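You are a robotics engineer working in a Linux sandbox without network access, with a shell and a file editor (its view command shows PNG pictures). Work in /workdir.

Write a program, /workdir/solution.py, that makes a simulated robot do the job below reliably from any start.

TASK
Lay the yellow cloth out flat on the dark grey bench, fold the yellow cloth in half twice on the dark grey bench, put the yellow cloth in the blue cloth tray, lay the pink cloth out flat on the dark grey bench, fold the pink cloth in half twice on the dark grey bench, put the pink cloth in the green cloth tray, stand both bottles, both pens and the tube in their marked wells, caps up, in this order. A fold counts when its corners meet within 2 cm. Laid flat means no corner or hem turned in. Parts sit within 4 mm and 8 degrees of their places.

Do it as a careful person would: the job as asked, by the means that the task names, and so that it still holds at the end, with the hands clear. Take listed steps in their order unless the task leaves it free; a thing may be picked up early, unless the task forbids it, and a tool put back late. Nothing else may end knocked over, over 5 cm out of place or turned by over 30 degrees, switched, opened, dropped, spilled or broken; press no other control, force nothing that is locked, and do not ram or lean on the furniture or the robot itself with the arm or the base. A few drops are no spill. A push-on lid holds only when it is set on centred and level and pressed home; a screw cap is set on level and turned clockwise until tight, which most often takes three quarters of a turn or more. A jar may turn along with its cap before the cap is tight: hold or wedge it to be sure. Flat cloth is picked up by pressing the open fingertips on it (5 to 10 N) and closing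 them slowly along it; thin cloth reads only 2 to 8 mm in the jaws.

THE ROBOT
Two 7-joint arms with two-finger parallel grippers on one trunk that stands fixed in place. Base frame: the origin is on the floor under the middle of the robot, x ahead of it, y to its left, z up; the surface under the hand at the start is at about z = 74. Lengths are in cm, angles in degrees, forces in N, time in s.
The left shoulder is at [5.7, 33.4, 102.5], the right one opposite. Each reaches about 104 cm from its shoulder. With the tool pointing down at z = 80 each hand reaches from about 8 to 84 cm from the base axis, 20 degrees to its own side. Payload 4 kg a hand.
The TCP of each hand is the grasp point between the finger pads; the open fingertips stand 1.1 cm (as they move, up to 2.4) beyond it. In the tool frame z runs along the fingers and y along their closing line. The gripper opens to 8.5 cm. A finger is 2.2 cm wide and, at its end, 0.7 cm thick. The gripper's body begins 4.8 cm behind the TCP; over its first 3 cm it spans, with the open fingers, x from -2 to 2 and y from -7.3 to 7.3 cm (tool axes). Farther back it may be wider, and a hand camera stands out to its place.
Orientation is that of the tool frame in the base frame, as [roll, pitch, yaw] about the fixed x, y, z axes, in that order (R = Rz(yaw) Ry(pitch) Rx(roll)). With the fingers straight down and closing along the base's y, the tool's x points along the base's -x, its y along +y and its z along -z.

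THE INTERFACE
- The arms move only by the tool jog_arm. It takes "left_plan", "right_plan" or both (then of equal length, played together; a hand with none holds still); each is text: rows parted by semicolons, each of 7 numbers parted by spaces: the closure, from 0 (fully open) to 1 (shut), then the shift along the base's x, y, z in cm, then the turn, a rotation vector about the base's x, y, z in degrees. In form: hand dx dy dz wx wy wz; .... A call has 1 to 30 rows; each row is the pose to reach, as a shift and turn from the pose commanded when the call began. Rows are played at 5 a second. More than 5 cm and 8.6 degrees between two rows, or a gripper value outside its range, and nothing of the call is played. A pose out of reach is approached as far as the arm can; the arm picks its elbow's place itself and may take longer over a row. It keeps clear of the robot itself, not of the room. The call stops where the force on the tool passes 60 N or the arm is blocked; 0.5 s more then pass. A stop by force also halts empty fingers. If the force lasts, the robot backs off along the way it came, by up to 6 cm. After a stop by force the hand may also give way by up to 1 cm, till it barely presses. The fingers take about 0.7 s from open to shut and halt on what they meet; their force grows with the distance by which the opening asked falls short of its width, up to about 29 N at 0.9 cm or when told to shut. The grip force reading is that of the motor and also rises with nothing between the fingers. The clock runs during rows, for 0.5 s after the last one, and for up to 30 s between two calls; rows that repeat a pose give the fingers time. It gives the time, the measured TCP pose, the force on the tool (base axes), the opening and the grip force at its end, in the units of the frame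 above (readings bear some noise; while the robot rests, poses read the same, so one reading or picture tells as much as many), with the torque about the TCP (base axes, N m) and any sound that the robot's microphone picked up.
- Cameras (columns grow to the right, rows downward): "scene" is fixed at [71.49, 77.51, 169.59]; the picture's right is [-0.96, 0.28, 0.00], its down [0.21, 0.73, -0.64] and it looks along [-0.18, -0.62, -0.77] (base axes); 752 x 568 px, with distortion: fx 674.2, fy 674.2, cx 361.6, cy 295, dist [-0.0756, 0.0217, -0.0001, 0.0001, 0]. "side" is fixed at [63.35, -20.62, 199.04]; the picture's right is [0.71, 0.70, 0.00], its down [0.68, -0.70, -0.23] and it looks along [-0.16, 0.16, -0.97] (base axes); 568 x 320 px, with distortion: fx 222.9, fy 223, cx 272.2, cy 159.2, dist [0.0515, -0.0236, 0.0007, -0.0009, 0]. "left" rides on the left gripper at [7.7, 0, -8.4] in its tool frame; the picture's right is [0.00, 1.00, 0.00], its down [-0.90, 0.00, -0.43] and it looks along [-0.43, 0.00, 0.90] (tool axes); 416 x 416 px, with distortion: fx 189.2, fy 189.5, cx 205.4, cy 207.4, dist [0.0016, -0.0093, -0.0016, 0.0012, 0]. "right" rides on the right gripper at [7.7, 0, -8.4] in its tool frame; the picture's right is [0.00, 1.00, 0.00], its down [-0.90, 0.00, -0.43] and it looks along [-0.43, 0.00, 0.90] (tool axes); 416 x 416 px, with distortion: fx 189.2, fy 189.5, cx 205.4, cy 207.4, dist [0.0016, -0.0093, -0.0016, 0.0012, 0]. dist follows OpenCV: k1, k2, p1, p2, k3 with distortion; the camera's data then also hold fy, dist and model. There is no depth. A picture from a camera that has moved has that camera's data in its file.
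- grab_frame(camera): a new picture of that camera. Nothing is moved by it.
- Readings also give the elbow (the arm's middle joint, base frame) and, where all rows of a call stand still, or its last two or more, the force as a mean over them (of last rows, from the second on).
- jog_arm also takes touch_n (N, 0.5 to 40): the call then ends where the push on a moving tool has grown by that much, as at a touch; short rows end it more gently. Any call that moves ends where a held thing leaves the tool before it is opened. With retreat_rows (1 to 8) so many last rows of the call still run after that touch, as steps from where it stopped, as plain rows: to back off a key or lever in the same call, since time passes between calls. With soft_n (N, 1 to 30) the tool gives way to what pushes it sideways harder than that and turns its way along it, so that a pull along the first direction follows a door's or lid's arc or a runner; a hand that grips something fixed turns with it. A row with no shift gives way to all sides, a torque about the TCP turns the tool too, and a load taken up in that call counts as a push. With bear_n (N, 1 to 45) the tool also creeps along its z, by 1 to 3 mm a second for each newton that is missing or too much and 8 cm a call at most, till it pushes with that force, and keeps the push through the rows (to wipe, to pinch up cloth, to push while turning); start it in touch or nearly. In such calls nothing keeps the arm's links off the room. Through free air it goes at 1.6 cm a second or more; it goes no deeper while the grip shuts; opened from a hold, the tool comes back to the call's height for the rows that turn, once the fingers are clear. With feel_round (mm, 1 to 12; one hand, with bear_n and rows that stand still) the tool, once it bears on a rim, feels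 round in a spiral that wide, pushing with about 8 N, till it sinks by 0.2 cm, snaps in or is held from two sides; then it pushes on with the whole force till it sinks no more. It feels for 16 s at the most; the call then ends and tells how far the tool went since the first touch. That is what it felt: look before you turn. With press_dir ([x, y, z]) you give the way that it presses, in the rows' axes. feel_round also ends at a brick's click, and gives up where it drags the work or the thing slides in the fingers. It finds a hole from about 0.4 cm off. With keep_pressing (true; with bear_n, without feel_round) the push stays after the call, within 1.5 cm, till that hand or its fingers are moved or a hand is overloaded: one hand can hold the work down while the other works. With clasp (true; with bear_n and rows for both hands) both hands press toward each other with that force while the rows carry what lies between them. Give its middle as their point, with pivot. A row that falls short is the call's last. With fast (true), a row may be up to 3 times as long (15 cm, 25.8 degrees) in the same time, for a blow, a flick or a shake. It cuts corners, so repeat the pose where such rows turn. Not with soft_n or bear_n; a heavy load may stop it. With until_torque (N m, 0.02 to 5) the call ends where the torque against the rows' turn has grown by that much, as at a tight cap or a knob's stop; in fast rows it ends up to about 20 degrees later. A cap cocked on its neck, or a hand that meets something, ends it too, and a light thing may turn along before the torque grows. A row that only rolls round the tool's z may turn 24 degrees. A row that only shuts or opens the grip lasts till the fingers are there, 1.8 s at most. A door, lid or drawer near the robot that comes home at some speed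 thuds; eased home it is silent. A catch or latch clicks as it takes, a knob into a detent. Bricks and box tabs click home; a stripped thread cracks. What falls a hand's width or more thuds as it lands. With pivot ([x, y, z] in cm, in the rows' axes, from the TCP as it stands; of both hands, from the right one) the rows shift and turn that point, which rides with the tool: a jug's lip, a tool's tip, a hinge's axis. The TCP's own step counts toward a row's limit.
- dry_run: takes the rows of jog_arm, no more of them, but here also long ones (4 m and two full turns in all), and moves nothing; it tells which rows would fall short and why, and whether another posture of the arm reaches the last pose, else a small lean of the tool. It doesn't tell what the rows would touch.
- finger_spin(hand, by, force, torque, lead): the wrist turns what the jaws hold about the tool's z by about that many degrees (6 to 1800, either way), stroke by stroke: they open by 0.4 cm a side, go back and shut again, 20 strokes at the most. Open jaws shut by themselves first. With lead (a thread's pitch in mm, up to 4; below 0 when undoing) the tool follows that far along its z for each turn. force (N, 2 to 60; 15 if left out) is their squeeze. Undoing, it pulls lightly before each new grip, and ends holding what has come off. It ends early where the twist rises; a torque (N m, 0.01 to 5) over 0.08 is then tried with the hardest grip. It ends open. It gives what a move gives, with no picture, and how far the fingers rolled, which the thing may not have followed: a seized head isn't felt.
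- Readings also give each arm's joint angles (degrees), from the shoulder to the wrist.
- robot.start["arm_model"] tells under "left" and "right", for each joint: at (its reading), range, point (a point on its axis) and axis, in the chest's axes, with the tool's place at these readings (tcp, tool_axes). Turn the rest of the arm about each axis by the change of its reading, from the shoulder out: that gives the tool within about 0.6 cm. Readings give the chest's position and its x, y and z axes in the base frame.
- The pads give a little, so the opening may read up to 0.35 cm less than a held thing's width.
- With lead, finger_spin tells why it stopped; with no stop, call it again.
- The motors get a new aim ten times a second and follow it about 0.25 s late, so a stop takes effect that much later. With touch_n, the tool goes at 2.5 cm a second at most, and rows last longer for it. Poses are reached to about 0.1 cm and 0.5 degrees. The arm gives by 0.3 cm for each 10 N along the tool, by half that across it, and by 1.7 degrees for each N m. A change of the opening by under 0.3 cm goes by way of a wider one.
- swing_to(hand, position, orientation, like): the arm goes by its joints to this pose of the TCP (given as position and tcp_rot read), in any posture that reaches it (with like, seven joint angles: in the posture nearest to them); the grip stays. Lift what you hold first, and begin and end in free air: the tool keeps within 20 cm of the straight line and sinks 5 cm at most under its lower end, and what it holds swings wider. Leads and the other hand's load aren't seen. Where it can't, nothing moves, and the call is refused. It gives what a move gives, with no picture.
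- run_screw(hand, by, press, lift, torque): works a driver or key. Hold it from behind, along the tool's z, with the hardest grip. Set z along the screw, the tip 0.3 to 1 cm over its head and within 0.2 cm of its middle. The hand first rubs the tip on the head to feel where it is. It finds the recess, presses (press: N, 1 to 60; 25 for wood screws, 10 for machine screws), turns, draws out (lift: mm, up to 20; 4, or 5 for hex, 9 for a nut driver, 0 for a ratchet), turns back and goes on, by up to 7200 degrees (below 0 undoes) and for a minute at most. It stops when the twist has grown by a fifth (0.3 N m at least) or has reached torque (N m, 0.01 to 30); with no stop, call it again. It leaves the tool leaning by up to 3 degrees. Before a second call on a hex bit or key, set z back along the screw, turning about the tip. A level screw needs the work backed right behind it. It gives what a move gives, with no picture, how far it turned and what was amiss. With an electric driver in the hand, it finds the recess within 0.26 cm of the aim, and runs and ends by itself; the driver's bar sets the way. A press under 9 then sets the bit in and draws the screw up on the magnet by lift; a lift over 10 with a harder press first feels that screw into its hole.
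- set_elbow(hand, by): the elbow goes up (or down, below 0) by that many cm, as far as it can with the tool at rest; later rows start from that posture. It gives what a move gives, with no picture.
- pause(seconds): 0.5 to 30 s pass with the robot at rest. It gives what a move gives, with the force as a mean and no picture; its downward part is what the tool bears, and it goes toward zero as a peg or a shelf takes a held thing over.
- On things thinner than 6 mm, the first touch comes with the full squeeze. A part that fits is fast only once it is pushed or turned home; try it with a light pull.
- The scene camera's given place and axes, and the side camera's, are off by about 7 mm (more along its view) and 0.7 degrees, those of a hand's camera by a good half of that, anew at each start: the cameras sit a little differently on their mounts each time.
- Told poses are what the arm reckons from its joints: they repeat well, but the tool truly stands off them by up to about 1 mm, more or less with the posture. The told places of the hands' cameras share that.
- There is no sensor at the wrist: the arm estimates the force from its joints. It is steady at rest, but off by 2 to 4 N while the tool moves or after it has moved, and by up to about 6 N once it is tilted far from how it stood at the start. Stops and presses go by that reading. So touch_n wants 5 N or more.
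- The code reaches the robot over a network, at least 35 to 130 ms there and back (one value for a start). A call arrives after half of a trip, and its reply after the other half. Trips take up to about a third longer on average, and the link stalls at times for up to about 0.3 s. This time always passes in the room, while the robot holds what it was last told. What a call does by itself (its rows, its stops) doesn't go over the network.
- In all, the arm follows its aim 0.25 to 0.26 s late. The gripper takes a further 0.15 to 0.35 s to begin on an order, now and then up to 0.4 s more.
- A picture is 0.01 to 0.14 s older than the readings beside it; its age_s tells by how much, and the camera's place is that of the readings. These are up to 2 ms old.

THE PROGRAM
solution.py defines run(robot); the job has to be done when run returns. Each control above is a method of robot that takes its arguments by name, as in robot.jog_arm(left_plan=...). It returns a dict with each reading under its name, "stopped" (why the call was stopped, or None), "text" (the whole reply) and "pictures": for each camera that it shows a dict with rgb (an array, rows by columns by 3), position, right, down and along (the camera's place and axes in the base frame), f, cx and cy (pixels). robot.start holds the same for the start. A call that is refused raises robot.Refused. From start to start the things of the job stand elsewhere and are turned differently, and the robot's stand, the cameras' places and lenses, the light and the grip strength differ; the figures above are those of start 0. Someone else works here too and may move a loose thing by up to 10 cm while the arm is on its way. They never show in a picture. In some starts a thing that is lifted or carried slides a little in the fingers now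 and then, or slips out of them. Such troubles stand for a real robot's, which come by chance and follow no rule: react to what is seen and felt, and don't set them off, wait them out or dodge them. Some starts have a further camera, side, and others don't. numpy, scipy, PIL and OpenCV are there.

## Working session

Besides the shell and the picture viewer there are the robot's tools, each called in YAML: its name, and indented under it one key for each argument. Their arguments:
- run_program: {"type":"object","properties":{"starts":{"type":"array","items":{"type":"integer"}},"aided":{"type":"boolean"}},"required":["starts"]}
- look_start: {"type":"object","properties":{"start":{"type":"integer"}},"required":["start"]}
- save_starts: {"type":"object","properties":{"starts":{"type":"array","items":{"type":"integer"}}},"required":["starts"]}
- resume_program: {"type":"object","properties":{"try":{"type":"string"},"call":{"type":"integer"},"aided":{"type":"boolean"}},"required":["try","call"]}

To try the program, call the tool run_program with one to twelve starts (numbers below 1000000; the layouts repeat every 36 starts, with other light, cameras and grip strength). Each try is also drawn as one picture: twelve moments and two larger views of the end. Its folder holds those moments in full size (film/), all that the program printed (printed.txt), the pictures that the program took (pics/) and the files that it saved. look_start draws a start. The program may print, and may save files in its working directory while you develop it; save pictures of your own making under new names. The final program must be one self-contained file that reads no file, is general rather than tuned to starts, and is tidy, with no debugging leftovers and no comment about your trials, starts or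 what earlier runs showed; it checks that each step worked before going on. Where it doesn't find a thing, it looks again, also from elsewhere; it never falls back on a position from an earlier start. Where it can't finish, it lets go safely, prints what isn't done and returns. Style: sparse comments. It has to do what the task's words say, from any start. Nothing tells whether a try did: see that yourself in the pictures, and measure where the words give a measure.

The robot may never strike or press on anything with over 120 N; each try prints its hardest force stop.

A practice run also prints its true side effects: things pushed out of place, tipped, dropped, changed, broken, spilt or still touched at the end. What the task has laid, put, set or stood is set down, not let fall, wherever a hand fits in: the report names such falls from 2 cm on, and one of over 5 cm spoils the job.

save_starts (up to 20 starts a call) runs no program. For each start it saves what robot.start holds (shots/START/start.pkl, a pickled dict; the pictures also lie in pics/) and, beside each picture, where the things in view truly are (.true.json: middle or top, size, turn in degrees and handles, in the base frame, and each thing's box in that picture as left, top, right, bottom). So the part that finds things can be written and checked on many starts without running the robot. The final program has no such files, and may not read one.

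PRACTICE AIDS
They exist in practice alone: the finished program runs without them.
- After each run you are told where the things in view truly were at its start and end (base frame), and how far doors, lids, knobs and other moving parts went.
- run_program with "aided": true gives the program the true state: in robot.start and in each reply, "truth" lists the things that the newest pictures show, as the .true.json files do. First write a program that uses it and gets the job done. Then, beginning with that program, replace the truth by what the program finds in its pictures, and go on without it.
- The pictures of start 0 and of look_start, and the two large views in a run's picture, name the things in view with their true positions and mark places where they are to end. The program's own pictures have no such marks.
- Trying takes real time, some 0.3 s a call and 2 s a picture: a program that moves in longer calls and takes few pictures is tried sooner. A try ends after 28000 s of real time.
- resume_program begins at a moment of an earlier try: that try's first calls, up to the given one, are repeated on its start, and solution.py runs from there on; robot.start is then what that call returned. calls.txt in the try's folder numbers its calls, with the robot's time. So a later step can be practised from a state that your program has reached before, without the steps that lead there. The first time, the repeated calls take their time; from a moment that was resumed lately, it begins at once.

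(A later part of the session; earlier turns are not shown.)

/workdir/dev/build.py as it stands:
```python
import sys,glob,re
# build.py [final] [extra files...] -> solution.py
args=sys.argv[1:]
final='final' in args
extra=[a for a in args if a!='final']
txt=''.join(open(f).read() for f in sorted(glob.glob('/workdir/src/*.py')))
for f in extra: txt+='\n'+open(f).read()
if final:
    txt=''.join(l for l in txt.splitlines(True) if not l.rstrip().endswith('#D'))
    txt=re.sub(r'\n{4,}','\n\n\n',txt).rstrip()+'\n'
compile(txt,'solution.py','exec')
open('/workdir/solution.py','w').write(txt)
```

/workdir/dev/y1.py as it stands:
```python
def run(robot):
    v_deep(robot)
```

```bash
cd /workdir && ls runs | sed 's/_start.*//' | uniq -c | tail -14; python3 dev/f6.py 053; python3 dev/f6.py 056; python3 dev/f8.py 053 | cut -c1-190
```

```text
      2 048
      1 049
     12 050
      1 051
      1 052
     12 053
     12 054
      1 055
     12 056
      1 057
      1 058
      1 059
     12 060
     12 061
053_start0   #192  try 1 q 3.5 far 3     | ears 1:0.6/1.0 3:0.4/0.7 | f1 gaps 0.4 0.2 1b+ z0.1 3T- z0.9
053_start13  #102  try 1 q 2.8 far 3 ACC | ears 1:0.3/0.3 3:0.4/0.2 | f1 gaps 0.4 0.8 1b+ z0.1 3T- z0.6
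053_start17  #100  try 1 q 1.3 far 2 ACC | ears 1:-0.0/0.0 3:0.4/0.0 | f1 gaps 0.8 0.4 1b- z0.1 3T+ z0.3
053_start17  #267  try 1 q 6.4 far 3     | ears 1:-0.1/0.0 3:0.4/0.2 | f1 gaps 1.1 1.3 1T+ z0.1 3b- z0.1
053_start17  #374  try 1 q 3.6 far 1     | ears 1:0.1/0.2 3:0.6/0.0 | f1 gaps 0.5 1.1 1b+ z0.1 3T- z0.1
053_start21  #322  try 1 q 6.7 far 1     | ears 1:0.1/0.0 3:0.1/0.0 | f1 gaps 0.3 0.7 1b+ z0.5 3T- z0.1
053_start24  #338  try 1 q 1.4 far 2 ACC | ears 1:0.1/0.0 3:0.2/0.6 | f1 gaps 0.3 0.6 1T+ z0.2 3b- z0.1
053_start28  #128  try 1 q 1.0 far 2 ACC | ears 1:0.3/0.4 3:0.1/0.4 | f1 gaps 0.2 0.2 1T+ z0.7 3b- z0.1
053_start28  #326  try 1 q 5.9 far 1     | ears 1:-0.0/0.0 3:-0.2/0.0 | f1 gaps 0.4 0.1 1b- z0.1 3T+ z0.3
053_start3   #173  try 1 q 5.6 far 1     | ears 1:0.1/0.1 3:0.3/0.6 | f1 gaps 0.5 0.3 1b- z0.1 3T+ z0.7
053_start35  #93   try 1 q 1.9 far 1 ACC | ears 1:0.3/0.5 3:0.4/0.2 | f1 gaps 0.4 0.2 1T- z0.7 3b+ z0.1
053_start35  #204  try 1 q 8.6 far 3     | ears 1:0.4/0.0 3:-0.3/0.1 | f1 gaps 0.6 0.4 1T+ z0.5 3b- z0.1
053_start35  #370  try 1 q 1.3 far 3 ACC | ears 1:0.2/0.4 3:0.6/1.1 | f1 gaps 0.6 0.3 1b+ z0.1 3T- z1.4
053_start4   #114  try 1 q 1.2 far 2 ACC | ears 1:0.6/1.2 3:0.1/0.0 | f1 gaps 0.6 0.2 1T+ z1.6 3b- z0.1
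053_start4   #261  try 1 q 1.2 far 0 ACC | ears 1:-0.0/0.0 3:0.3/0.3 | f1 gaps 0.1 0.3 1T+ z0.3 3b- z0.1
053_start7   #190  try 1 q 1.5 far 3 ACC | ears 1:0.1/0.0 3:-0.1/0.1 | f1 gaps 0.5 0.2 1b+ z0.2 3T- z0.4
053_start7   #312  try 1 q 1.1 far 3 ACC | ears 1:0.1/0.0 3:0.5/0.0 | f1 gaps 0.4 0.3 1b+ z0.1 3T- z0.2
056_start101 #246  try 1 q 2.9 far 2     | ears 1:0.1/0.5 3:0.7/0.0 | f1 gaps 0.7 0.3 1b- z0.1 3T+ z0.3
056_start101 #444  try 1 q 1.4 far 3 ACC | ears 1:0.0/0.0 3:0.6/0.8 | f1 gaps 0.7 0.2 1T- z0.3 3b+ z0.3
056_start102 #168  try 2 q 7.3 far 1     | ears 1:0.6/1.4 3:0.5/0.7 | f1 gaps 0.4 0.7 1T- z1.8 3b+ z0.1
056_start102 #302  try 1 q 2.6 far 3     | ears 1:0.5/0.7 3:0.5/0.9 | f1 gaps 2.2 0.4 1b+ z0.1 3T- z1.2
056_start102 #474  try 1 q 1.3 far 1     | ears 1:0.1/0.0 3:0.1/0.0 | f1 gaps 0.3 0.4 1T- z0.1 3b+ z0.3
056_start73  #213  try 1 q 2.1 far 2 ACC | ears 1:0.5/0.0 3:0.1/0.0 | f1 gaps 0.5 0.1 1T+ z0.2 3b- z0.1
056_start77  #84   try 1 q 4.7 far 0     | ears 1:0.3/0.1 3:0.6/0.3 | f1 gaps 1.0 0.6 1T- z0.3 3b+ z0.1
056_start77  #362  try 1 q 1.8 far 0 ACC | ears 1:0.7/1.2 3:0.3/0.8 | f1 gaps 0.2 0.5 1b- z0.1 3T+ z1.1
056_start83  #391  try 2 q 7.1 far 2     | ears 1:0.3/0.7 3:0.2/0.2 | f1 gaps 0.3 0.6 1T+ z0.9 3b- z0.1
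056_start83  #539  try 1 q 1.8 far 2 ACC | ears 1:0.3/0.3 3:0.5/0.7 | f1 gaps 0.7 0.2 1T+ z0.4 3b- z0.1
056_start86  #110  try 2 q 1.5 far 0 ACC | ears 1:0.4/0.7 3:0.2/0.1 | f1 gaps 0.5 0.2 1b+ z0.1 3T- z0.4
056_start86  #226  try 1 q 1.3 far 2 ACC | ears 1:0.5/0.1 3:0.3/0.4 | f1 gaps 0.7 0.3 1T+ z0.3 3b- z0.1
056_start90  #305  try 2 q 3.7 far 3     | ears 1:0.5/0.9 3:0.3/0.8 | f1 gaps 0.7 0.7 1T- z1.1 3b+ z0.1
056_start92  #109  try 1 q 4.3 far 3     | ears 1:0.1/0.6 3:0.3/0.0 | f1 gaps 0.2 0.1 1b+ z0.1 3T- z0.3
056_start95  #79   try 1 q 1.1 far 2 ACC | ears 1:0.5/1.0 3:0.5/0.3 | f1 gaps 0.4 0.4 1b- z0.1 3T+ z0.5
056_start95  #283  try 1 q 6.3 far 3     | ears 1:0.4/0.5 3:0.6/1.2 | f1 gaps 5.9 0.2 1T- z0.8 3T+ z0.1
056_start97  #126  try 1 q 4.4 far 1     | ears 1:0.7/0.7 3:0.0/0.1 | f1 gaps 0.7 0.8 1T- z1.1 3b+ z0.1
056_start97  #233  try 1 q 3.0 far 0     | ears 1:0.3/0.3 3:0.2/0.1 | f1 gaps 0.6 0.4 1b- z0.1 3T+ z0.5
056_start97  #383  try 1 q 3.4 far 3 ACC | ears 1:0.0/0.4 3:0.2/0.1 | f1 gaps 0.3 0.7 1b+ z0.1 3T- z0.6
056_start97  #671  try 1 q 4.6 far 0     | ears 1:0.5/0.0 3:0.3/0.0 | f1 gaps 0.8 0.7 1T+ z0.3 3b- z0.1
056_start98  #330  try 2 q 2.2 far 3     | ears 1:0.1/0.0 3:0.2/0.4 | f1 gaps 0.9 1.0 1b- z0.3 3T+ z0.5
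056_start98  #580  try 1 q 3.0 far 3 ACC | ears 1:0.7/0.0 3:0.3/0.7 | f1 gaps 0.6 0.7 1b+ z0.1 3T- z0.9
0 #192 2103  hang y [ 1.5  0.5 -0.1 -1.9] z [3.3 2.7 2.3 3.1] hang y [ 0.7  0.9  0.7 -2.2] z [0.5 0.2 0.1 0.1] | laid x [-0.3  0.   0.   1.6] y [ 0.   0.2  0.  -2.9] z [0.6 0.2 0.1 0.1] notc
13 #102 0123  hang y [ 0.8  0.2 -0.2 -0.9] z [3.5 2.7 2.6 3.1] hang y [ 0.5  0.7  0.5 -1.8] z [0.5 0.2 0.1 0.1] | laid x [-0.   0.1 -0.2  1.3] y [-0.   0.2  0.1 -2.2] z [0.5 0.2 0.1 0.1] not
17 #100 3012  hang y [ 1.1  0.8 -0.5 -1.3] z [3.9 2.7 2.7 2.9] hang y [-0.2  0.5  0.3 -0.7] z [0.7 0.2 0.1 0.1] | laid x [ 0.1 -0.1  0.5 -0.3] y [-0.3  0.5  0.3 -0.7] z [0.7 0.2 0.1 0.1] not
17 #267 1230  hang y [ 2.2  0.5 -1.7 -0.9] z [4.2 0.6 0.5 3.1] hang y [-0.6  2.  -0.4 -1.1] z [0.1 0.1 0.1 0.1] | laid x [-1.3  1.3  4.3 -2.1] y [-0.1  2.5  0.1 -0.7] z [0.2 0.2 0.1 0.1] not
17 #374 2103  hang y [ 1.3  0.3 -0.4 -1.4] z [3.4 1.5 1.7 4.1] hang y [-0.5  1.2  0.7 -1.5] z [0.8 0.1 0.1 0.4] | laid x [-1.1  1.5  0.9 -0.9] y [-0.6  1.1  0.6 -1.6] z [0.9 0.1 0.1 0.4] not
21 #322 2103  hang y [ 2.   0.6 -1.1 -1.5] z [3.9 0.5 0.1 3.1] hang y [-1.   1.5  1.  -1.4] z [0.8 3.2 0.4 0.4] | laid x [ 2.4 -3.4 -2.4  2.4] y [-1.6  1.6  1.9 -1.8] z [0.6 1.5 0.1 0.4] not
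24 #338 1032  hang y [ 1.4  1.6 -0.4 -2.6] z [3.9 3.  2.9 3.3] hang y [ 0.   0.5  0.4 -0.9] z [0.4 0.4 0.3 0.1] | laid x [ 0.2 -0.1 -0.2  0.2] y [-0.1  0.2  0.2 -1.1] z [0.4 0.4 0.3 0.1] not
28 #128 1032  hang y [ 1.3 -0.1 -0.2 -1.1] z [3.6 2.5 2.3 2.5] hang y [ 0.   0.4  0.1 -0.5] z [1.1 0.5 0.4 0.1] | laid x [ 0.   0.2 -0.1 -0.3] y [-0.1  0.3  0.  -0.6] z [1.1 0.4 0.4 0.1] not
28 #326 3012  hang y [ 1.6  1.3 -0.8 -2.3] z [3.9 1.3 0.8 2.7] hang y [-0.9  1.9  0.1 -1.2] z [0.2 0.1 0.1 0.1] | laid x [-1.3  1.3  4.2 -1.6] y [-0.6  2.3  0.5 -0.8] z [0.2 0.1 0.1 0.1] not
3 #173 3012  hang y [ 2.7  0.6 -1.5 -1.7] z [4.  0.2 0.1 2.9] hang y [-0.9  1.7  1.  -1.7] z [0.4 0.1 0.2 0.1] | laid x [ 1.5 -1.5 -2.9  2. ] y [-1.   1.6  1.  -1.8] z [0.5 0.1 0.2 0.1] notc
35 #93 0321  hang y [ 0.8  0.8  0.6 -2.2] z [3.4 2.8 2.6 3.2] hang y [ 0.2  0.5  0.4 -1.1] z [0.5 0.4 0.3 0.1] | laid x [ 0.2  0.6 -0.1 -0.5] y [-0.1  0.2  0.1 -1.3] z [0.5 0.4 0.3 0.1] notc
35 #204 1230  hang y [ 2.   1.5 -2.7 -0.8] z [4.1 0.8 0.1 3.2] hang y [-0.6  2.7 -1.2 -0.8] z [0.3 0.6 0.1 0.4] | laid x [-1.6  1.6  6.3 -2.2] y [ 0.1  3.3 -0.6 -0.1] z [0.3 0.7 0.1 0.3] not
35 #370 2103  hang y [ 1.5  0.3  0.2 -2. ] z [3.2 2.7 2.5 3. ] hang y [ 0.5  0.4  0.1 -0.8] z [0.9 0.3 0.2 0.1] | laid x [-0.1  0.1  0.   0. ] y [ 0.2  0.2 -0.2 -1.1] z [0.9 0.3 0.2 0.1] not
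4 #114 1230  hang y [ 1.5  0.2 -0.4 -1.4] z [4.  2.3 2.3 2.6] hang y [-0.5  0.6  0.3 -0.6] z [1.9 0.5 0.2 0.1] | laid x [ 0.   0.  -0.2  0.2] y [-0.3  0.7  0.4 -0.5] z [1.8 0.5 0.2 0.1] notc
4 #261 1230  hang y [ 0.9  0.1 -0.2 -0.8] z [3.5 2.5 2.6 2.7] hang y [ 0.2  0.4  0.1 -0.7] z [0.7 0.2 0.1 0.1] | laid x [ 0.2  0.2 -0.4 -0.2] y [ 0.   0.3  0.  -0.8] z [0.7 0.2 0.1 0.1] notc
7 #190 0123  hang y [ 1.   0.6 -0.3 -1.2] z [3.2 2.8 2.5 2.7] hang y [ 0.3  0.4  0.2 -0.9] z [0.8 0.7 0.2 0.1] | laid x [-0.1  0.3  0.1 -0.4] y [ 0.1  0.2 -0.  -1.1] z [0.8 0.7 0.2 0.1] notc
7 #312 0123  hang y [ 1.8  1.  -1.2 -1.4] z [4.1 3.2 2.7 3.7] hang y [ 0.   0.3  0.2 -0.7] z [0.6 0.6 0.4 0.3] | laid x [-0.2  0.1  0.2 -0.1] y [-0.1  0.2  0.1 -0.9] z [0.6 0.6 0.4 0.3] notc
```

```bash
cd /workdir && python3 dev/f8.py 060 | cut -c1-170; python3 dev/f4.py 061 | cut -c1-200
```

```text
108 #95 0321  hang y [ 1.1  0.8 -1.1 -0.9] z [2.9 2.6 2.5 3.6] | laid x [-0.4  0.5  0.4 -0.8] y [-0.1  0.1  0.1 -1.7] z [0.4 0.3 0.1 0.1] notch 0.69 [14.1, 13.8, 13.2, 13
108 #220 2301  hang y [ 1.5  1.  -0.5 -2.1] z [1.8 0.5 0.4 1.7] | laid x [ 0.5 -0.1  0.1 -0.9] y [-0.3  0.5  0.3 -2.8] z [0.6 0.2 0.1 0.1] notch 0.74 [13.9, 13.1, 14.5, 1
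108 #322 3012  hang y [ 0.7  0.5  0.2 -1.3] z [2.6 0.7 0.9 1.3] | laid x [ 0.1 -0.4 -0.1  0.8] y [-0.8  0.6  0.5 -0.5] z [1.  1.1 0.9 0.1] notch 1.23 [13.7, 13.0, 14.8, 1
108 #513 3012  hang y [ 1.4 -0.1  0.4 -1.8] z [3.2 1.6 2.7 3. ]
109 #104 2103  hang y [ 0.6  0.  -0.2 -0.4] z [2.9 2.6 2.3 3.7] | laid x [-0.2  0.4  0.1 -1. ] y [-0.1  0.1  0.2 -1.6] z [0.6 0.3 0.1 0.1] notch 0.67 [13.2, 13.9, 14.0, 1
109 #300 0123  hang y [ 1.7  0.6 -0.2 -2.2] z [3.  2.5 2.5 4.3] | laid x [ 0.2 -0.2  0.2 -1.1] y [-0.1  0.3  0.1 -3.3] z [0.5 0.5 0.1 0.1] notch 0.61 [12.9, 13.8, 14.1, 1
110 #124 0123  hang y [ 1.4  0.2 -1.  -0.7] z [2.4 1.1 1.  4.1] | laid x [ 0.8 -0.9 -0.8  2. ] y [-0.7  0.7  0.7 -3.5] z [0.4 0.3 0.1 0.1] notch 2.36 [13.4, 15.6, 16.2, 1
110 #288 1032  hang y [ 1.9  1.3 -1.7 -1.4] z [3.3 2.4 3.  4.6] | laid x [ 0.  -0.1  0.   2.3] y [-0.1  0.4  0.  -2.2] z [0.7 0.3 0.1 0.1] notch 2.56 [13.7, 14.2, 17.1, 1
111 #154 1230  hang y [ 2.   0.  -0.3 -1.8] z [3.7 0.9 0.9 2.8] | laid x [ 0.6 -0.3 -1.2  0.3] y [-0.9  1.1  1.  -1.4] z [0.8 0.2 0.1 0.1] notch 1.11 [13.8, 15.4, 13.8, 1
111 #328 2103  hang y [ 1.6 -0.1 -0.4 -1.2] z [1.5 0.5 0.5 1.9] | laid x [ 0.8 -0.1 -0.2  0.1] y [-0.2  0.4  0.2 -1.1] z [0.7 0.4 0.2 0.1] notch 0.65 [13.7, 13.8, 14.1, 1
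112 #210 3210  hang y [ 3.1 -0.2 -1.3 -1.7] z [5.4 2.5 2.8 2.9] | laid x [-0.1 -0.1  0.1  0.2] y [-0.5  0.8  0.2 -0.2] z [1.4 0.3 0.1 0.1] notch 0.71 [13.1, 14.0, 13.9, 1
113 #243 1032  hang y [ 1.9  1.1 -1.1 -1.9] z [5.  2.4 2.2 2.6] | laid x [-0.2  0.7  0.2 -0.4] y [-1.2  0.5  0.4 -0.4] z [1.3 0.7 0.1 0.1] notch 0.63 [13.6, 13.5, 13.3, 1
114 #182 1230  hang y [ 1.2  1.2 -0.7 -1.6] z [3.6 2.6 2.4 3. ] | laid x [ 0.2 -0.4 -0.1  0.1] y [-0.2  0.5  0.2 -0.6] z [1.  0.7 0.3 0.1] notch 0.74 [13.0, 14.0, 13.8, 1
114 #363 3012  hang y [ 2.1  0.5 -1.3 -1.2] z [3.6 2.8 3.  3.3] | laid x [ 0.   0.  -0.1  0.6] y [ 0.1  0.4 -0.1 -1. ] z [1.6 0.4 0.1 0.1] notch 0.76 [13.3, 13.4, 13.6, 1
115 #160 3210  hang y [ 1.4  1.4 -0.8 -2.1] z [3.8 2.9 1.6 2.7] | laid x [-1.2  2.5  1.2 -3.4] y [-0.4  0.4  0.9 -1.4] z [1.1 0.6 1.2 0.1] notch 2.42 [13.4, 14.2, 13.8, 1
115 #304 2103  hang y [ 0.9  0.6 -0.7 -0.8] z [3.  2.4 2.8 4.1] | laid x [-0.1  0.2 -0.2  1. ] y [ 0.2  0.6 -0.2 -3.5] z [0.2 0.1 0.1 0.1] notch 0.52 [13.8, 13.9, 13.7, 1
115 #441 0123  hang y [ 2.1  0.1 -0.6 -1.6] z [3.2 2.8 2.5 3.4] | laid x [-0.1 -0.2  0.1  0.5] y [ 0.1  0.2 -0.1 -1.2] z [0.7 0.4 0.4 0.2] notch 0.61 [13.5, 13.9, 13.9, 1
116 #203 0321  hang y [ 1.5  0.8 -0.7 -1.6] z [3.2 2.6 2.1 4. ] | laid x [-0.4 -0.2  0.2  1. ] y [-0.1  0.1  0.2 -2. ] z [0.5 0.3 0.1 0.1] notch 0.95 [13.8, 13.2, 13.8, 1
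116 #351 0123  hang y [ 1.4  0.4 -1.1 -0.7] z [3.4 2.8 2.4 4.3] | laid x [ 0.1 -0.1 -0.4  0.5] y [-0.1  0.1  0.1 -2. ] z [0.5 0.2 0.1 0.1] notch 0.89 [12.9, 13.9, 14.5, 1
117 #194 1230  hang y [ 1.7  0.2 -0.3 -1.5] z [5.1 2.6 2.4 2.9] | laid x [ 1.  -0.2 -0.5  0.2] y [-1.   0.8  0.4 -0.5] z [0.8 0.3 0.2 0.1] notch 1.32 [11.2, 14.7, 12.9, 1
117 #398 0321  hang y [ 1.3  0.5 -0.  -1.7] z [3.3 2.6 2.4 3.1] | laid x [-0.2  0.   0.   0. ] y [-0.1  0.1  0.1 -0.8] z [0.6 0.4 0.2 0.1] notch 0.28 [11.2, 13.8, 11.2, 1
118 #109 0321  hang y [ 1.7  1.6 -0.2 -3.1] z [3.5 2.6 2.2 5.2] | laid x [-0.3  0.2 -0.1  1.6] y [-0.2  0.2  0.2 -5.7] z [0.3 0.3 0.1 0.1] notch 0.82 [13.1, 13.8, 13.8, 1
118 #224 2301  hang y [ 1.4  0.4  0.  -1.9] z [3.3 2.8 2.5 4.2] | laid x [ 0.   0.  -0.5  0.1] y [-0.2  0.2  0.2 -1.8] z [0.5 0.3 0.1 0.2] notch 0.41 [13.6, 13.8, 13.6, 1
119 #169 0123  hang y [ 2.   0.2 -1.1 -1. ] z [2.9 2.3 2.6 3. ] | laid x [ 0.4  0.5 -0.4 -0.6] y [ 0.5  0.4 -0.3 -1.4] z [0.6 0.4 0.3 0.1] notch 0.57 [13.6, 14.0, 14.1, 1
119 #291 0123  hang y [ 0.6  0.5 -0.1 -1.1] z [3.3 2.3 2.3 2.9] | laid x [ 0.   0.5  0.  -0.1] y [-0.2  0.6  0.2 -0.7] z [0.5 0.3 0.1 0.1] notch 0.45 [13.6, 13.7, 13.6, 1
061_start120 #154  ok   hem= L len [27.8 28.3] w 0.72/0.61 0.51/0.61 z 77.1/77.1 F [0, 0] [3, -1] lean [16, 16] yaw [181, -179] 13.8, 27.3, 13.5, 27.7
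061_start121 #164  ok   hem= R len [27.6 27.8] w 0.45/0.56 0.45/0.56 z 77.1/77.3 F [-1, -1] [3, 0] lean [16, 16] yaw [-181, 179] 13.3, 27.7, 13.7, 27.1
061_start121 #325  ok   hem= R len [27.9 28.2] w 0.48/0.39 0.48/0.39 z 77.2/77.1 F [0, 0] [0, 0] lean [16, 16] yaw [-179, 181] 13.6, 27.7, 13.6, 27.3
061_start122 #400  ok   hem= R len [28.  27.9] w 0.43/0.43 0.43/0.43 z 77.4/77.2 F [1, 0] [2, 1] lean [16, 16] yaw [-180, 180] 27.6, 13.4, 27.6, 13.4
061_start123 #155  ok   hem= R len [28.6 27.1] w 0.40/0.58 0.40/0.58 z 77.2/77.1 F [0, -1] [0, 0] lean [16, 16] yaw [-180, 180] 13.6, 27.6, 13.6, 27.6
061_start123 #296  ok   hem= R len [28.2 27. ] w 0.43/0.40 0.43/0.40 z 77.4/77.2 F [1, -2] [3, -1] lean [16, 16] yaw [-178, 182] 13.2, 27.2, 13.5, 27.3
061_start123 #422  ok   hem= R len [28. 27.] w 0.47/0.36 0.47/0.36 z 77.5/77.2 F [2, 0] [2, 0] lean [16, 16] yaw [-181, 179] 13.4, 27.5, 13.7, 27.1
061_start124 #104  ok   hem= L len [27.8 27.8] w 0.63/0.39 0.60/0.39 z 77.1/77.1 F [0, 2] [0, 2] lean [16, 16] yaw [178, -182] 27.4, 13.4, 27.4, 13.7
061_start124 #263  ok   hem= R len [27.7 28.2] w 0.39/0.36 0.39/0.36 z 77.2/77.1 F [-1, -2] [3, -1] lean [16, 16] yaw [-180, 180] 13.6, 27.4, 13.8, 27.4
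061_start125 #167  ok   hem= L len [27.8 27.4] w 1.08/0.40 1.08/0.40 z 77.2/77.1 F [-2, -1] [-3, -1] lean [16, 16] yaw [181, -179] 13.4, 27.3, 13.4, 27.7
061_start125 #394  ok   hem= R len [27.4 27.3] w 0.47/0.50 0.47/0.47 z 77.1/77.1 F [-1, 1] [-1, 2] lean [16, 16] yaw [-180, 180] 13.6, 27.4, 13.4, 27.4
061_start125 #496       hem= R len [26.8] w 0.40/0.32 z 77.0/77.1 F [-2, 0] [-2, 0] lean [8, 24] yaw [-178, 182] 27.4, 13.1, 26.7, 13.1
061_start126 #95   ok   hem= L len [28.2 27.2] w 0.52/0.44 0.48/0.44 z 77.3/77.0 F [0, 0] [3, 0] lean [16, 16] yaw [179, -181] 27.5, 13.2, 27.1, 13.5
061_start126 #273  ok   hem= R len [27.9 27.8] w 0.48/0.44 0.48/0.44 z 77.0/77.3 F [0, 1] [0, 1] lean [8, 24] yaw [-180, 180] 13.6, 27.4, 13.6, 27.4
061_start127 #90   ok   hem= L len [28.4 27. ] w 0.51/0.55 0.51/0.55 z 77.1/77.2 F [-2, 1] [-2, 0] lean [16, 16] yaw [181, -179] 13.4, 26.9, 13.4, 28.2
061_start127 #251  ok   hem= L len [27.6 27.5] w 0.55/0.44 0.47/0.44 z 77.1/77.2 F [-2, 0] [2, 1] lean [16, 16] yaw [180, -180] 27.4, 13.2, 27.4, 13.5
061_start127 #469       hem= R len [27.8 27.8] w 0.47/0.51 z 77.4/77.1 F [0, -2] [3, -1] lean [16, 16] yaw [-179, 181] 13.6, 27.9, 13.3, 27.5
061_start128 #128  ok   hem= R len [27.9 28. ] w 0.44/0.60 0.44/0.60 z 77.4/77.1 F [1, -1] [0, -1] lean [16, 16] yaw [-180, 180] 13.4, 27.2, 13.7, 27.2
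061_start128 #381  ok   hem= R len [27.9 29. ] w 0.44/0.39 0.44/0.36 z 77.3/77.1 F [-1, -2] [0, 0] lean [16, 16] yaw [-181, 179] 13.6, 28.2, 13.9, 27.0
061_start129 #141  ok   hem= R len [27.8 28.1] w 0.48/0.44 0.48/0.44 z 77.3/77.3 F [-1, 0] [3, 1] lean [16, 16] yaw [-179, 181] 27.3, 13.3, 27.7, 13.7
061_start129 #284  ok   hem= R len [27.8 27.4] w 0.52/0.44 0.48/0.44 z 77.1/77.2 F [1, 1] [1, 1] lean [16, 16] yaw [-180, 180] 13.7, 27.6, 13.3, 27.6
061_start129 #439  ok   hem= R len [27.8 28. ] w 0.48/1.12 0.48/1.12 z 77.3/77.3 F [2, 0] [3, 0] lean [16, 16] yaw [-179, 181] 27.5, 13.1, 28.0, 13.5
061_start130 #421  ok   hem= R len [27.8 27.7] w 0.41/0.41 0.41/0.41 z 77.0/77.3 F [-2, 0] [2, 0] lean [16, 16] yaw [-180, 180] 13.4, 27.4, 13.4, 27.4
061_start131 #82   ok   hem= R len [27.8 28. ] w 0.49/0.35 0.49/0.35 z 77.0/77.2 F [0, 0] [1, -1] lean [16, 16] yaw [-181, 179] 13.6, 27.7, 13.6, 27.2
061_start131 #233  ok   hem= R len [28.1 27.8] w 0.43/0.41 0.41/0.41 z 77.2/77.1 F [-1, -2] [3, -2] lean [16, 16] yaw [-178, 182] 27.3, 13.6, 27.4, 13.6
061_start131 #435  ok   hem= R len [28.2 27.6] w 0.43/0.52 0.43/0.52 z 77.1/77.0 F [-2, -1] [3, -1] lean [16, 16] yaw [-179, 181] 13.6, 27.5, 13.6, 27.9
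```

```bash
cd /workdir; ls runs/021*/ runs/061_start121 runs/061_start121/pics | head -40; cat dev/y0.py; cat dev/y.sh; for r in 057 058 059; do echo == $r; cat runs/${r}_*/log.txt | cut -c1-250 | head -40; done
```

```text
runs/021_start1/:
calls.txt
film
film.png
pics
printed.txt
solution.py

runs/061_start121:
calls.txt
film
film.png
log.txt
pics
printed.txt
seen.pkl
solution.py
views.pkl

runs/061_start121/pics:
000_left.json
000_left.png
000_right.json
000_right.png
000_scene.json
000_scene.png
000_side.json
000_side.png
004_left.json
004_left.png
005_right.json
005_right.png
008_left.json
008_left.png
009_right.json
009_right.png
011_left.json
011_left.png
012_right.json
012_right.png
np.set_printoptions(precision=1, suppress=True, linewidth=200)
def corners(rig, what, cam="scene"):
    rig.call("grab_frame", camera=cam)
    t = rig.thing("yellow cloth")
    if not t: return print(what, "unseen")
    k = np.array(t["own_corners"]) - [0, 0, 74]
    q = max(norm(a - b) for a in k for b in k)
    print(what, "w %.2f %.2f" % (rig.width("left"), rig.width("right")), "z %.1f %.1f" % (rig.pose("left").p[2], rig.pose("right").p[2]), "top %.1f" % (t["top_z"] - 74), "q %.1f" % q, *k)
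    return k
def stay(rig, hands, widths, **o):
    rig.play({h: [rig.pose(h).but(grip=closure(w)) for w in widths] for h in hands}, **o)
def up(rig, hands, dz, width=None, n=2):
    rig.play({h: [rig.pose(h).shifted([0, 0, dz]).but(grip=rig.grip[h] if width is None else closure(width))] * n for h in hands})
def down(c, plan):
    c.rig.move({h: [q.shifted([0, 0, 4]), q.shifted([0, 0, 0.8])] for h, q in plan.items()})
    c.press(plan)
def setup(robot, offs=(-5.2, 5.2), span=4.5):
    job, rig, c = resume(robot)
    views = [rig.look(h) for h in HANDS]
    patch = find_patch(views, "yellow", BENCH + 0.4)
    k = np.array(rig.thing("yellow cloth")["own_corners"])[:, :2]
    c.crease = np.array([np.sign(patch.middle[0] - k[:, 0].mean()), 0])
    lines = [(patch.middles[k], patch.middles[k + 2]) for k in (0, 1)]
    a, b = min(lines, key=lambda line: norm(line[1] - line[0]))
    along = unit(b - a); inward = along * np.sign(along @ c.crease)
    ends = [Spot((a + b) / 2 + d * inward, [across(along)], True, span) for d in offs]
    choices = [(*c.pair_plan(spots, 180), spots) for spots in (dict(zip(HANDS, ends)), dict(zip(HANDS, ends[::-1])))]
    _, plan, spots = min(choices, key=lambda choice: choice[0])
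    hem = next(h for h in HANDS if spots[h] is ends[0])
    c.hover(plan)
    views = {h: rig.look(h) for h in HANDS}
    shift = sum(c.to_middle(patch, views[h], spots[h]) for h in HANDS) / 2
    plan = {h: q.shifted(at(shift, 0)) for h, q in plan.items()}
    print("hem", hem, [(q.p, round(q.yaw), q.lean) for q in plan.values()])
    c.mid, c.job = (a + b) / 2, job
    return rig, c, plan, hem, OTHER[hem]
def finish(rig, c):
    corners(rig, "gripped")
    poses = c.hang(np.zeros(2), at(c.mid, BENCH + 17), 180)
    if not poses: return print("lost")
    ways, way, lean = c.runway(poses, False, c.job.trays["blue"][:, 0].mean())
    c.carry({h: ways[h][:1] for h in HANDS}, step=2.5, hold=3)
    corners(rig, "hanging")
    c.carry(ways, step=2.5)
    c.release(HANDS, way, lean)
    corners(rig, "laid")

def v_unpin(robot, last=2.6, rise=0.9, span=4.5):
    rig, c, plan, hem, cr = setup(robot, span=span)
    down(c, plan)
    stay(rig, HANDS, [*np.linspace(span, last, 7)[1:], last], **PRESS)
    corners(rig, "gathered", hem)
    up(rig, HANDS, rise)
    corners(rig, "risen", hem)
    c.shut(HANDS, 6)
    corners(rig, "shut", hem)
    finish(rig, c)

def v_tent(robot, lift=2.5, last=2.6):
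    rig, c, plan, hem, cr = setup(robot)
    down(c, plan)
    stay(rig, HANDS, [*np.linspace(4.5, last, 7)[1:], last], **PRESS)
    up(rig, [hem], 1.0)
    stay(rig, [hem], [4.5] * 3)
    stay(rig, [cr], [*np.linspace(last, 1.3, 5)[1:], 1.3], **PRESS)
    up(rig, [cr], 0.6)
    c.shut([cr], 3)
    corners(rig, "crease", hem)
    rig.move({cr: rig.pose(cr).shifted([0, 0, lift])}, step=1)
    corners(rig, "tent", hem)
    c.shut([hem], 8)
    corners(rig, "shut", hem)
    rig.move({hem: rig.pose(hem).shifted([0, 0, 1.5])}, step=1)
    finish(rig, c)

def v_deep(robot, wide=8.0, last=3.0):
    rig, c, plan, hem, cr = setup(robot)
    down(c, plan)
    stay(rig, HANDS, [*np.linspace(4.5, 2.4, 7)[1:], 2.4], **PRESS)
    up(rig, HANDS, 1.0)
    stay(rig, HANDS, [wide] * 4)
    corners(rig, "first", hem)
    rig.move({h: rig.pose(h).but(p=at(rig.pose(h).p, BENCH + tip_length(wide) + 0.9)) for h in HANDS})
    c.press(HANDS)
    stay(rig, HANDS, [*np.linspace(wide, last, 11)[1:], last], **PRESS)
    corners(rig, "second", hem)
    up(rig, HANDS, 1.0)
    c.shut(HANDS, 6)
    corners(rig, "shut", hem)
    finish(rig, c)
#!/bin/bash
cd /workdir; printf 'def run(robot):\n    %s\n' "$1" > dev/y1.py; python3 dev/build.py dev/cur.py dev/y0.py dev/y1.py
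== 057
#1 grab 1s t=241.4 left  
#2 grab 1s t=241.4 right  
#3 jog_ 5s t=246.4 l 40.8 -5.5 87.0 y179 l16,-0 F1,-2,-1 w4.49/0 r 52.5 -5.8 87.0 y-181 l-16,0 F-2,-1,1 w4.52/0   
#4 grab 1s t=246.4 left  
#5 grab 1s t=246.4 right  
MIDDLE left -14.05 14.6 pleat 0.0
MIDDLE right -14.45 14.0 pleat 0.0
#6 jog_ 4s t=248.4 l 40.7 -5.5 77.3 y179 l16,-0 F1,0,0 w4.49/0 r 52.5 -5.8 77.5 y-181 l-16,0 F-2,0,1 w4.52/0   
#7 jog_ 6s t=250.2 l 40.8 -5.6 76.5 y179 l16,-0 F-1,-0,8 w4.52/2 r 52.5 -5.7 76.5 y-181 l-16,0 F-2,-0,9 w4.56/1  {'bear_n': 8, 'press_dir': [0, 0, -1]} 
#8 jog_ 19s t=253.5 l 40.8 -5.6 76.7 y179 l16,-0 F2,0,7 w2.48/2 r 52.6 -5.7 76.7 y-181 l-16,0 F-1,0,8 w2.52/2  {'bear_n': 8, 'press_dir': [0, 0, -1]} 
#9 grab 1s t=253.5 left  
#10 jog_ 7s t=255.1 l 40.7 -5.5 77.2 y179 l16,-0 F1,-1,-0 w2.52/0 r 52.5 -5.7 77.1 y-181 l-16,0 F-1,1,0 w2.87/0   
#11 grab 2s t=255.1 left  
#12 jog_ 66s t=269.1 l 40.7 -5.5 77.2 y179 l16,-0 F0,-1,-0 w0.41/35 r 52.5 -5.7 77.1 y-181 l-16,0 F-2,1,-1 w0.32/36   
#13 grab 3s t=269.1 left  
#14 grab 3s t=269.1 scene  
#15 jog_ 20s t=271.5 l 40.8 -5.6 90.9 y180 l16,-0 F2,-1,0 w0.41/36 r 52.4 -5.7 91.0 y-181 l-16,-0 F-1,1,-2 w0.32/36   
RUNWAY 0.59 [52.0, -11.15] [0.0, -1.0] 28
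#16 jog_ 28s t=275.1 l 46.2 12.6 91.2 y180 l16,28 F-0,-1,1 w0.36/36 r 57.8 12.7 91.1 y-180 l-16,28 F-2,1,-4 w0.32/36   
#17 grab 2s t=275.1 scene  
#18 jog_ 27s t=278.9 l 46.2 -12.3 77.3 y180 l17,28 F0,1,7 w0.41/36 r 57.9 -12.4 77.0 y-180 l-16,28 F-2,-0,0 w0.32/36   
#19 jog_ 8s t=280.3 l 46.1 -11.4 77.8 y179 l16,28 F-0,-2,1 w2.99/0 r 57.8 -11.4 77.8 y-180 l-16,28 F1,1,-2 w2.96/0   
#20 jog_ 5s t=282.2 l 46.1 -13.2 86.3 y180 l16,0 F1,-1,-2 w2.99/0 r 57.9 -13.3 86.3 y-180 l-16,-0 F-3,1,1 w2.96/0   
#21 grab 2s t=282.2 scene  
== 058
#1 grab 1s t=241.4 left  
#2 grab 1s t=241.4 right  
#3 jog_ 6s t=246.3 l 40.7 -5.5 87.0 y179 l16,-1 F1,-2,-1 w4.49/0 r 52.5 -5.8 87.0 y-181 l-16,0 F-2,0,1 w4.52/0   
#4 grab 1s t=246.3 left  
#5 grab 2s t=246.3 right  
MIDDLE left -14.05 14.55 pleat 0.0
MIDDLE right -14.5 14.0 pleat 0.0
#6 jog_ 3s t=248.3 l 40.8 -5.5 77.3 y179 l16,-0 F1,-0,-0 w4.49/0 r 52.4 -5.7 77.4 y-181 l-16,0 F-1,0,1 w4.52/0   
#7 jog_ 6s t=250.1 l 40.8 -5.6 76.5 y179 l16,-0 F1,0,8 w4.52/1 r 52.5 -5.7 76.5 y-181 l-16,0 F-2,-0,7 w4.56/1  {'bear_n': 8, 'press_dir': [0, 0, -1]} 
#8 jog_ 12s t=252.5 l 40.9 -5.6 76.7 y179 l16,-0 F1,0,9 w2.52/2 r 52.6 -5.7 76.7 y-181 l-16,0 F-1,1,8 w2.52/2  {'bear_n': 8, 'press_dir': [0, 0, -1]} 
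#9 jog_ 6s t=253.8 l 40.8 -5.5 77.2 y179 l16,-0 F1,-1,-1 w2.87/0   stopped in row 2 (left hand): the held thing left the tool; the commanded pose is now the measured one
#10 jog_ 7s t=255.3 l 40.8 -5.5 77.2 y179 l16,-0 F1,-1,-0 w4.49/0   
#11 jog_ 10s t=257.2 r 52.8 -5.6 76.7 y-181 l-16,0 F-2,-2,8 w1.16/0  {'bear_n': 8, 'press_dir': [0, 0, -1]} 
#12 jog_ 5s t=258.2 r 52.6 -5.6 76.8 y-181 l-16,0 F-1,1,2 w1.16/0   
#13 jog_ 20s t=261.0 r 52.6 -5.6 76.8 y-181 l-16,0 F-1,3,-0 w0.36/36   
#14 grab 2s t=261.0 left  
#15 jog_ 11s t=262.2 r 52.6 -5.6 79.4 y-181 l-16,0 F-2,2,-0 w0.36/37   
#16 grab 1s t=262.2 left  
#17 jog_ 201s t=284.1 l 40.8 -5.5 77.2 y179 l16,-0 F1,-1,-0 w0.41/36   
#18 grab 3s t=284.1 left  
#19 jog_ 12s t=285.1 l 40.7 -5.5 78.7 y179 l16,-0 F1,-0,-1 w0.41/36   
#20 grab 2s t=285.1 scene  
#21 jog_ 23s t=287.3 l 40.8 -5.6 91.0 y180 l16,-0 F0,-1,-0 w0.41/36 r 52.5 -5.7 91.0 y-181 l-16,0 F-4,0,-0 w0.36/36   
RUNWAY 0.59 [52.0, -11.15] [0.0, -1.0] 28
#22 jog_ 30s t=290.2 l 46.0 12.7 91.1 y180 l16,28 F0,-1,1 w0.41/36 r 57.8 12.7 91.2 y-180 l-16,27 F-4,2,-2 w0.36/36   
#23 grab 2s t=290.2 scene  
#24 jog_ 37s t=294.0 l 46.1 -12.3 77.3 y179 l16,28 F0,1,6 w0.44/36 r 58.0 -12.3 76.9 y-180 l-16,28 F-3,2,-1 w0.36/35   
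#25 jog_ 8s t=295.4 l 46.1 -11.5 77.8 y179 l16,28 F0,-2,-0 w2.99/0 r 58.0 -11.3 77.7 y-181 l-16,28 F-2,0,0 w2.96/0   
#26 jog_ 5s t=297.1 l 46.0 -13.4 86.3 y179 l16,0 F1,-0,-1 w2.99/0 r 58.0 -13.4 86.3 y-181 l-16,-0 F-3,2,-2 w2.96/0   
#27 grab 2s t=297.1 scene  
== 059
#1 grab 1s t=241.4 left  
#2 grab 1s t=241.4 right  
#3 jog_ 5s t=245.6 l 40.8 -5.5 87.0 y179 l16,-1 F1,-2,0 w4.49/0 r 52.5 -5.7 87.1 y-181 l-16,0 F-1,-0,1 w4.52/0   
#4 grab 1s t=245.6 left  
#5 grab 2s t=245.6 right  
MIDDLE left -14.05 14.55 pleat 0.0
MIDDLE right -14.45 14.0 pleat 0.0
#6 jog_ 4s t=247.7 l 40.7 -5.5 77.4 y179 l16,-0 F-0,-1,-1 w4.49/0 r 52.4 -5.8 77.2 y-181 l-16,0 F-3,1,0 w4.52/0   
#7 jog_ 8s t=249.4 l 40.8 -5.5 76.5 y179 l16,-0 F-0,1,9 w4.52/1 r 52.5 -5.8 76.5 y-181 l-16,0 F-4,-1,8 w4.56/2  {'bear_n': 8, 'press_dir': [0, 0, -1]} 
#8 jog_ 14s t=251.8 l 40.9 -5.6 76.7 y179 l16,-0 F0,1,8 w2.40/1 r 52.6 -5.8 76.7 y-181 l-16,0 F-3,0,7 w2.31/2  {'bear_n': 8, 'press_dir': [0, 0, -1]} 
#9 jog_ 5s t=253.0 l 40.7 -5.5 77.2 y179 l16,-0 F-0,-0,-0 w2.36/0 r 52.4 -5.8 77.1 y-181 l-16,0 F-2,1,-1 w2.69/0   stopped in row 2 (left hand): the held thing left the tool; the commanded pose is now the measured one
#10 jog_ 6s t=255.4 l 40.7 -5.5 77.2 y179 l16,-0 F0,-0,-0 w8.01/0 r 52.4 -5.8 77.1 y-181 l-16,0 F-1,0,0 w8.01/0   
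#11 grab 1s t=255.4 left  
#12 jog_ 2s t=256.2 l 40.7 -5.4 76.3 y179 l16,-0 F0,-0,0 w8.01/0 r 52.4 -5.8 76.3 y-181 l-16,0 F-2,0,-1 w8.01/0   
#13 jog_ 7s t=257.9 l 40.7 -5.5 75.7 y179 l16,-0 F1,-1,7 w8.07/4 r 52.5 -5.7 75.6 y-181 l-16,0 F-4,1,8 w8.07/3  {'bear_n': 8, 'press_dir': [0, 0, -1]} 
#14 jog_ 15s t=260.9 l 40.8 -5.6 76.7 y179 l16,-0 F1,-1,8 w2.84/2 r 52.6 -5.5 76.6 y-181 l-15,1 F-1,5,8 w2.92/1  {'bear_n': 8, 'press_dir': [0, 0, -1]} 
#15 grab 1s t=260.9 left  
#16 jog_ 5s t=262.1 l 40.6 -5.4 77.1 y179 l16,-0 F1,-0,-0 w3.28/0 r 52.4 -5.8 77.0 y-181 l-16,0 F-1,-1,2 w3.25/0   stopped in row 2 (right hand): the held thing left the tool; the commanded pose is now the measured one
#17 jog_ 56s t=274.9 l 40.6 -5.4 77.1 y179 l16,-0 F2,-1,0 w0.53/29 r 52.4 -5.8 77.0 y-181 l-16,0 F-2,-0,-1 w0.53/4   
#18 jog_ 9s t=276.4 r 52.4 -5.8 77.0 y-181 l-16,0 F-1,-1,-1 w0.41/36   
#19 grab 1s t=276.4 left  
#20 grab 2s t=276.4 scene  
#21 jog_ 11s t=278.9 l 40.7 -5.6 90.9 y181 l16,0 F2,-2,-1 w0.53/29 r 52.4 -5.6 91.0 y-179 l-16,-0 F-2,1,-1 w0.41/36   
RUNWAY 0.59 [52.0, -11.15] [0.0, -1.0] 28
#22 jog_ 14s t=281.8 l 46.2 12.7 91.2 y181 l15,29 F-0,-2,1 w0.48/28 r 57.9 12.6 91.2 y-179 l-16,28 F-2,3,-1 w0.41/36   
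#23 grab 2s t=281.8 scene  
#24 jog_ 21s t=285.7 l 46.1 -12.4 77.0 y181 l16,29 F0,-2,5 w0.53/29 r 57.9 -12.4 77.0 y-179 l-16,28 F-3,0,-2 w0.41/35   
#25 jog_ 5s t=287.0 l 46.2 -11.4 77.7 y181 l16,28 F0,-1,1 w2.96/0 r 57.9 -11.4 77.7 y-179 l-16,28 F-4,1,-1 w2.99/0   
#26 jog_ 4s t=288.9 l 46.2 -13.3 86.3 y181 l16,0 F1,0,-1 w2.96/0 r 57.9 -13.3 86.3 y-179 l-16,-0 F-2,1,0 w2.99/0   
#27 grab 2s t=288.9 scene  
```

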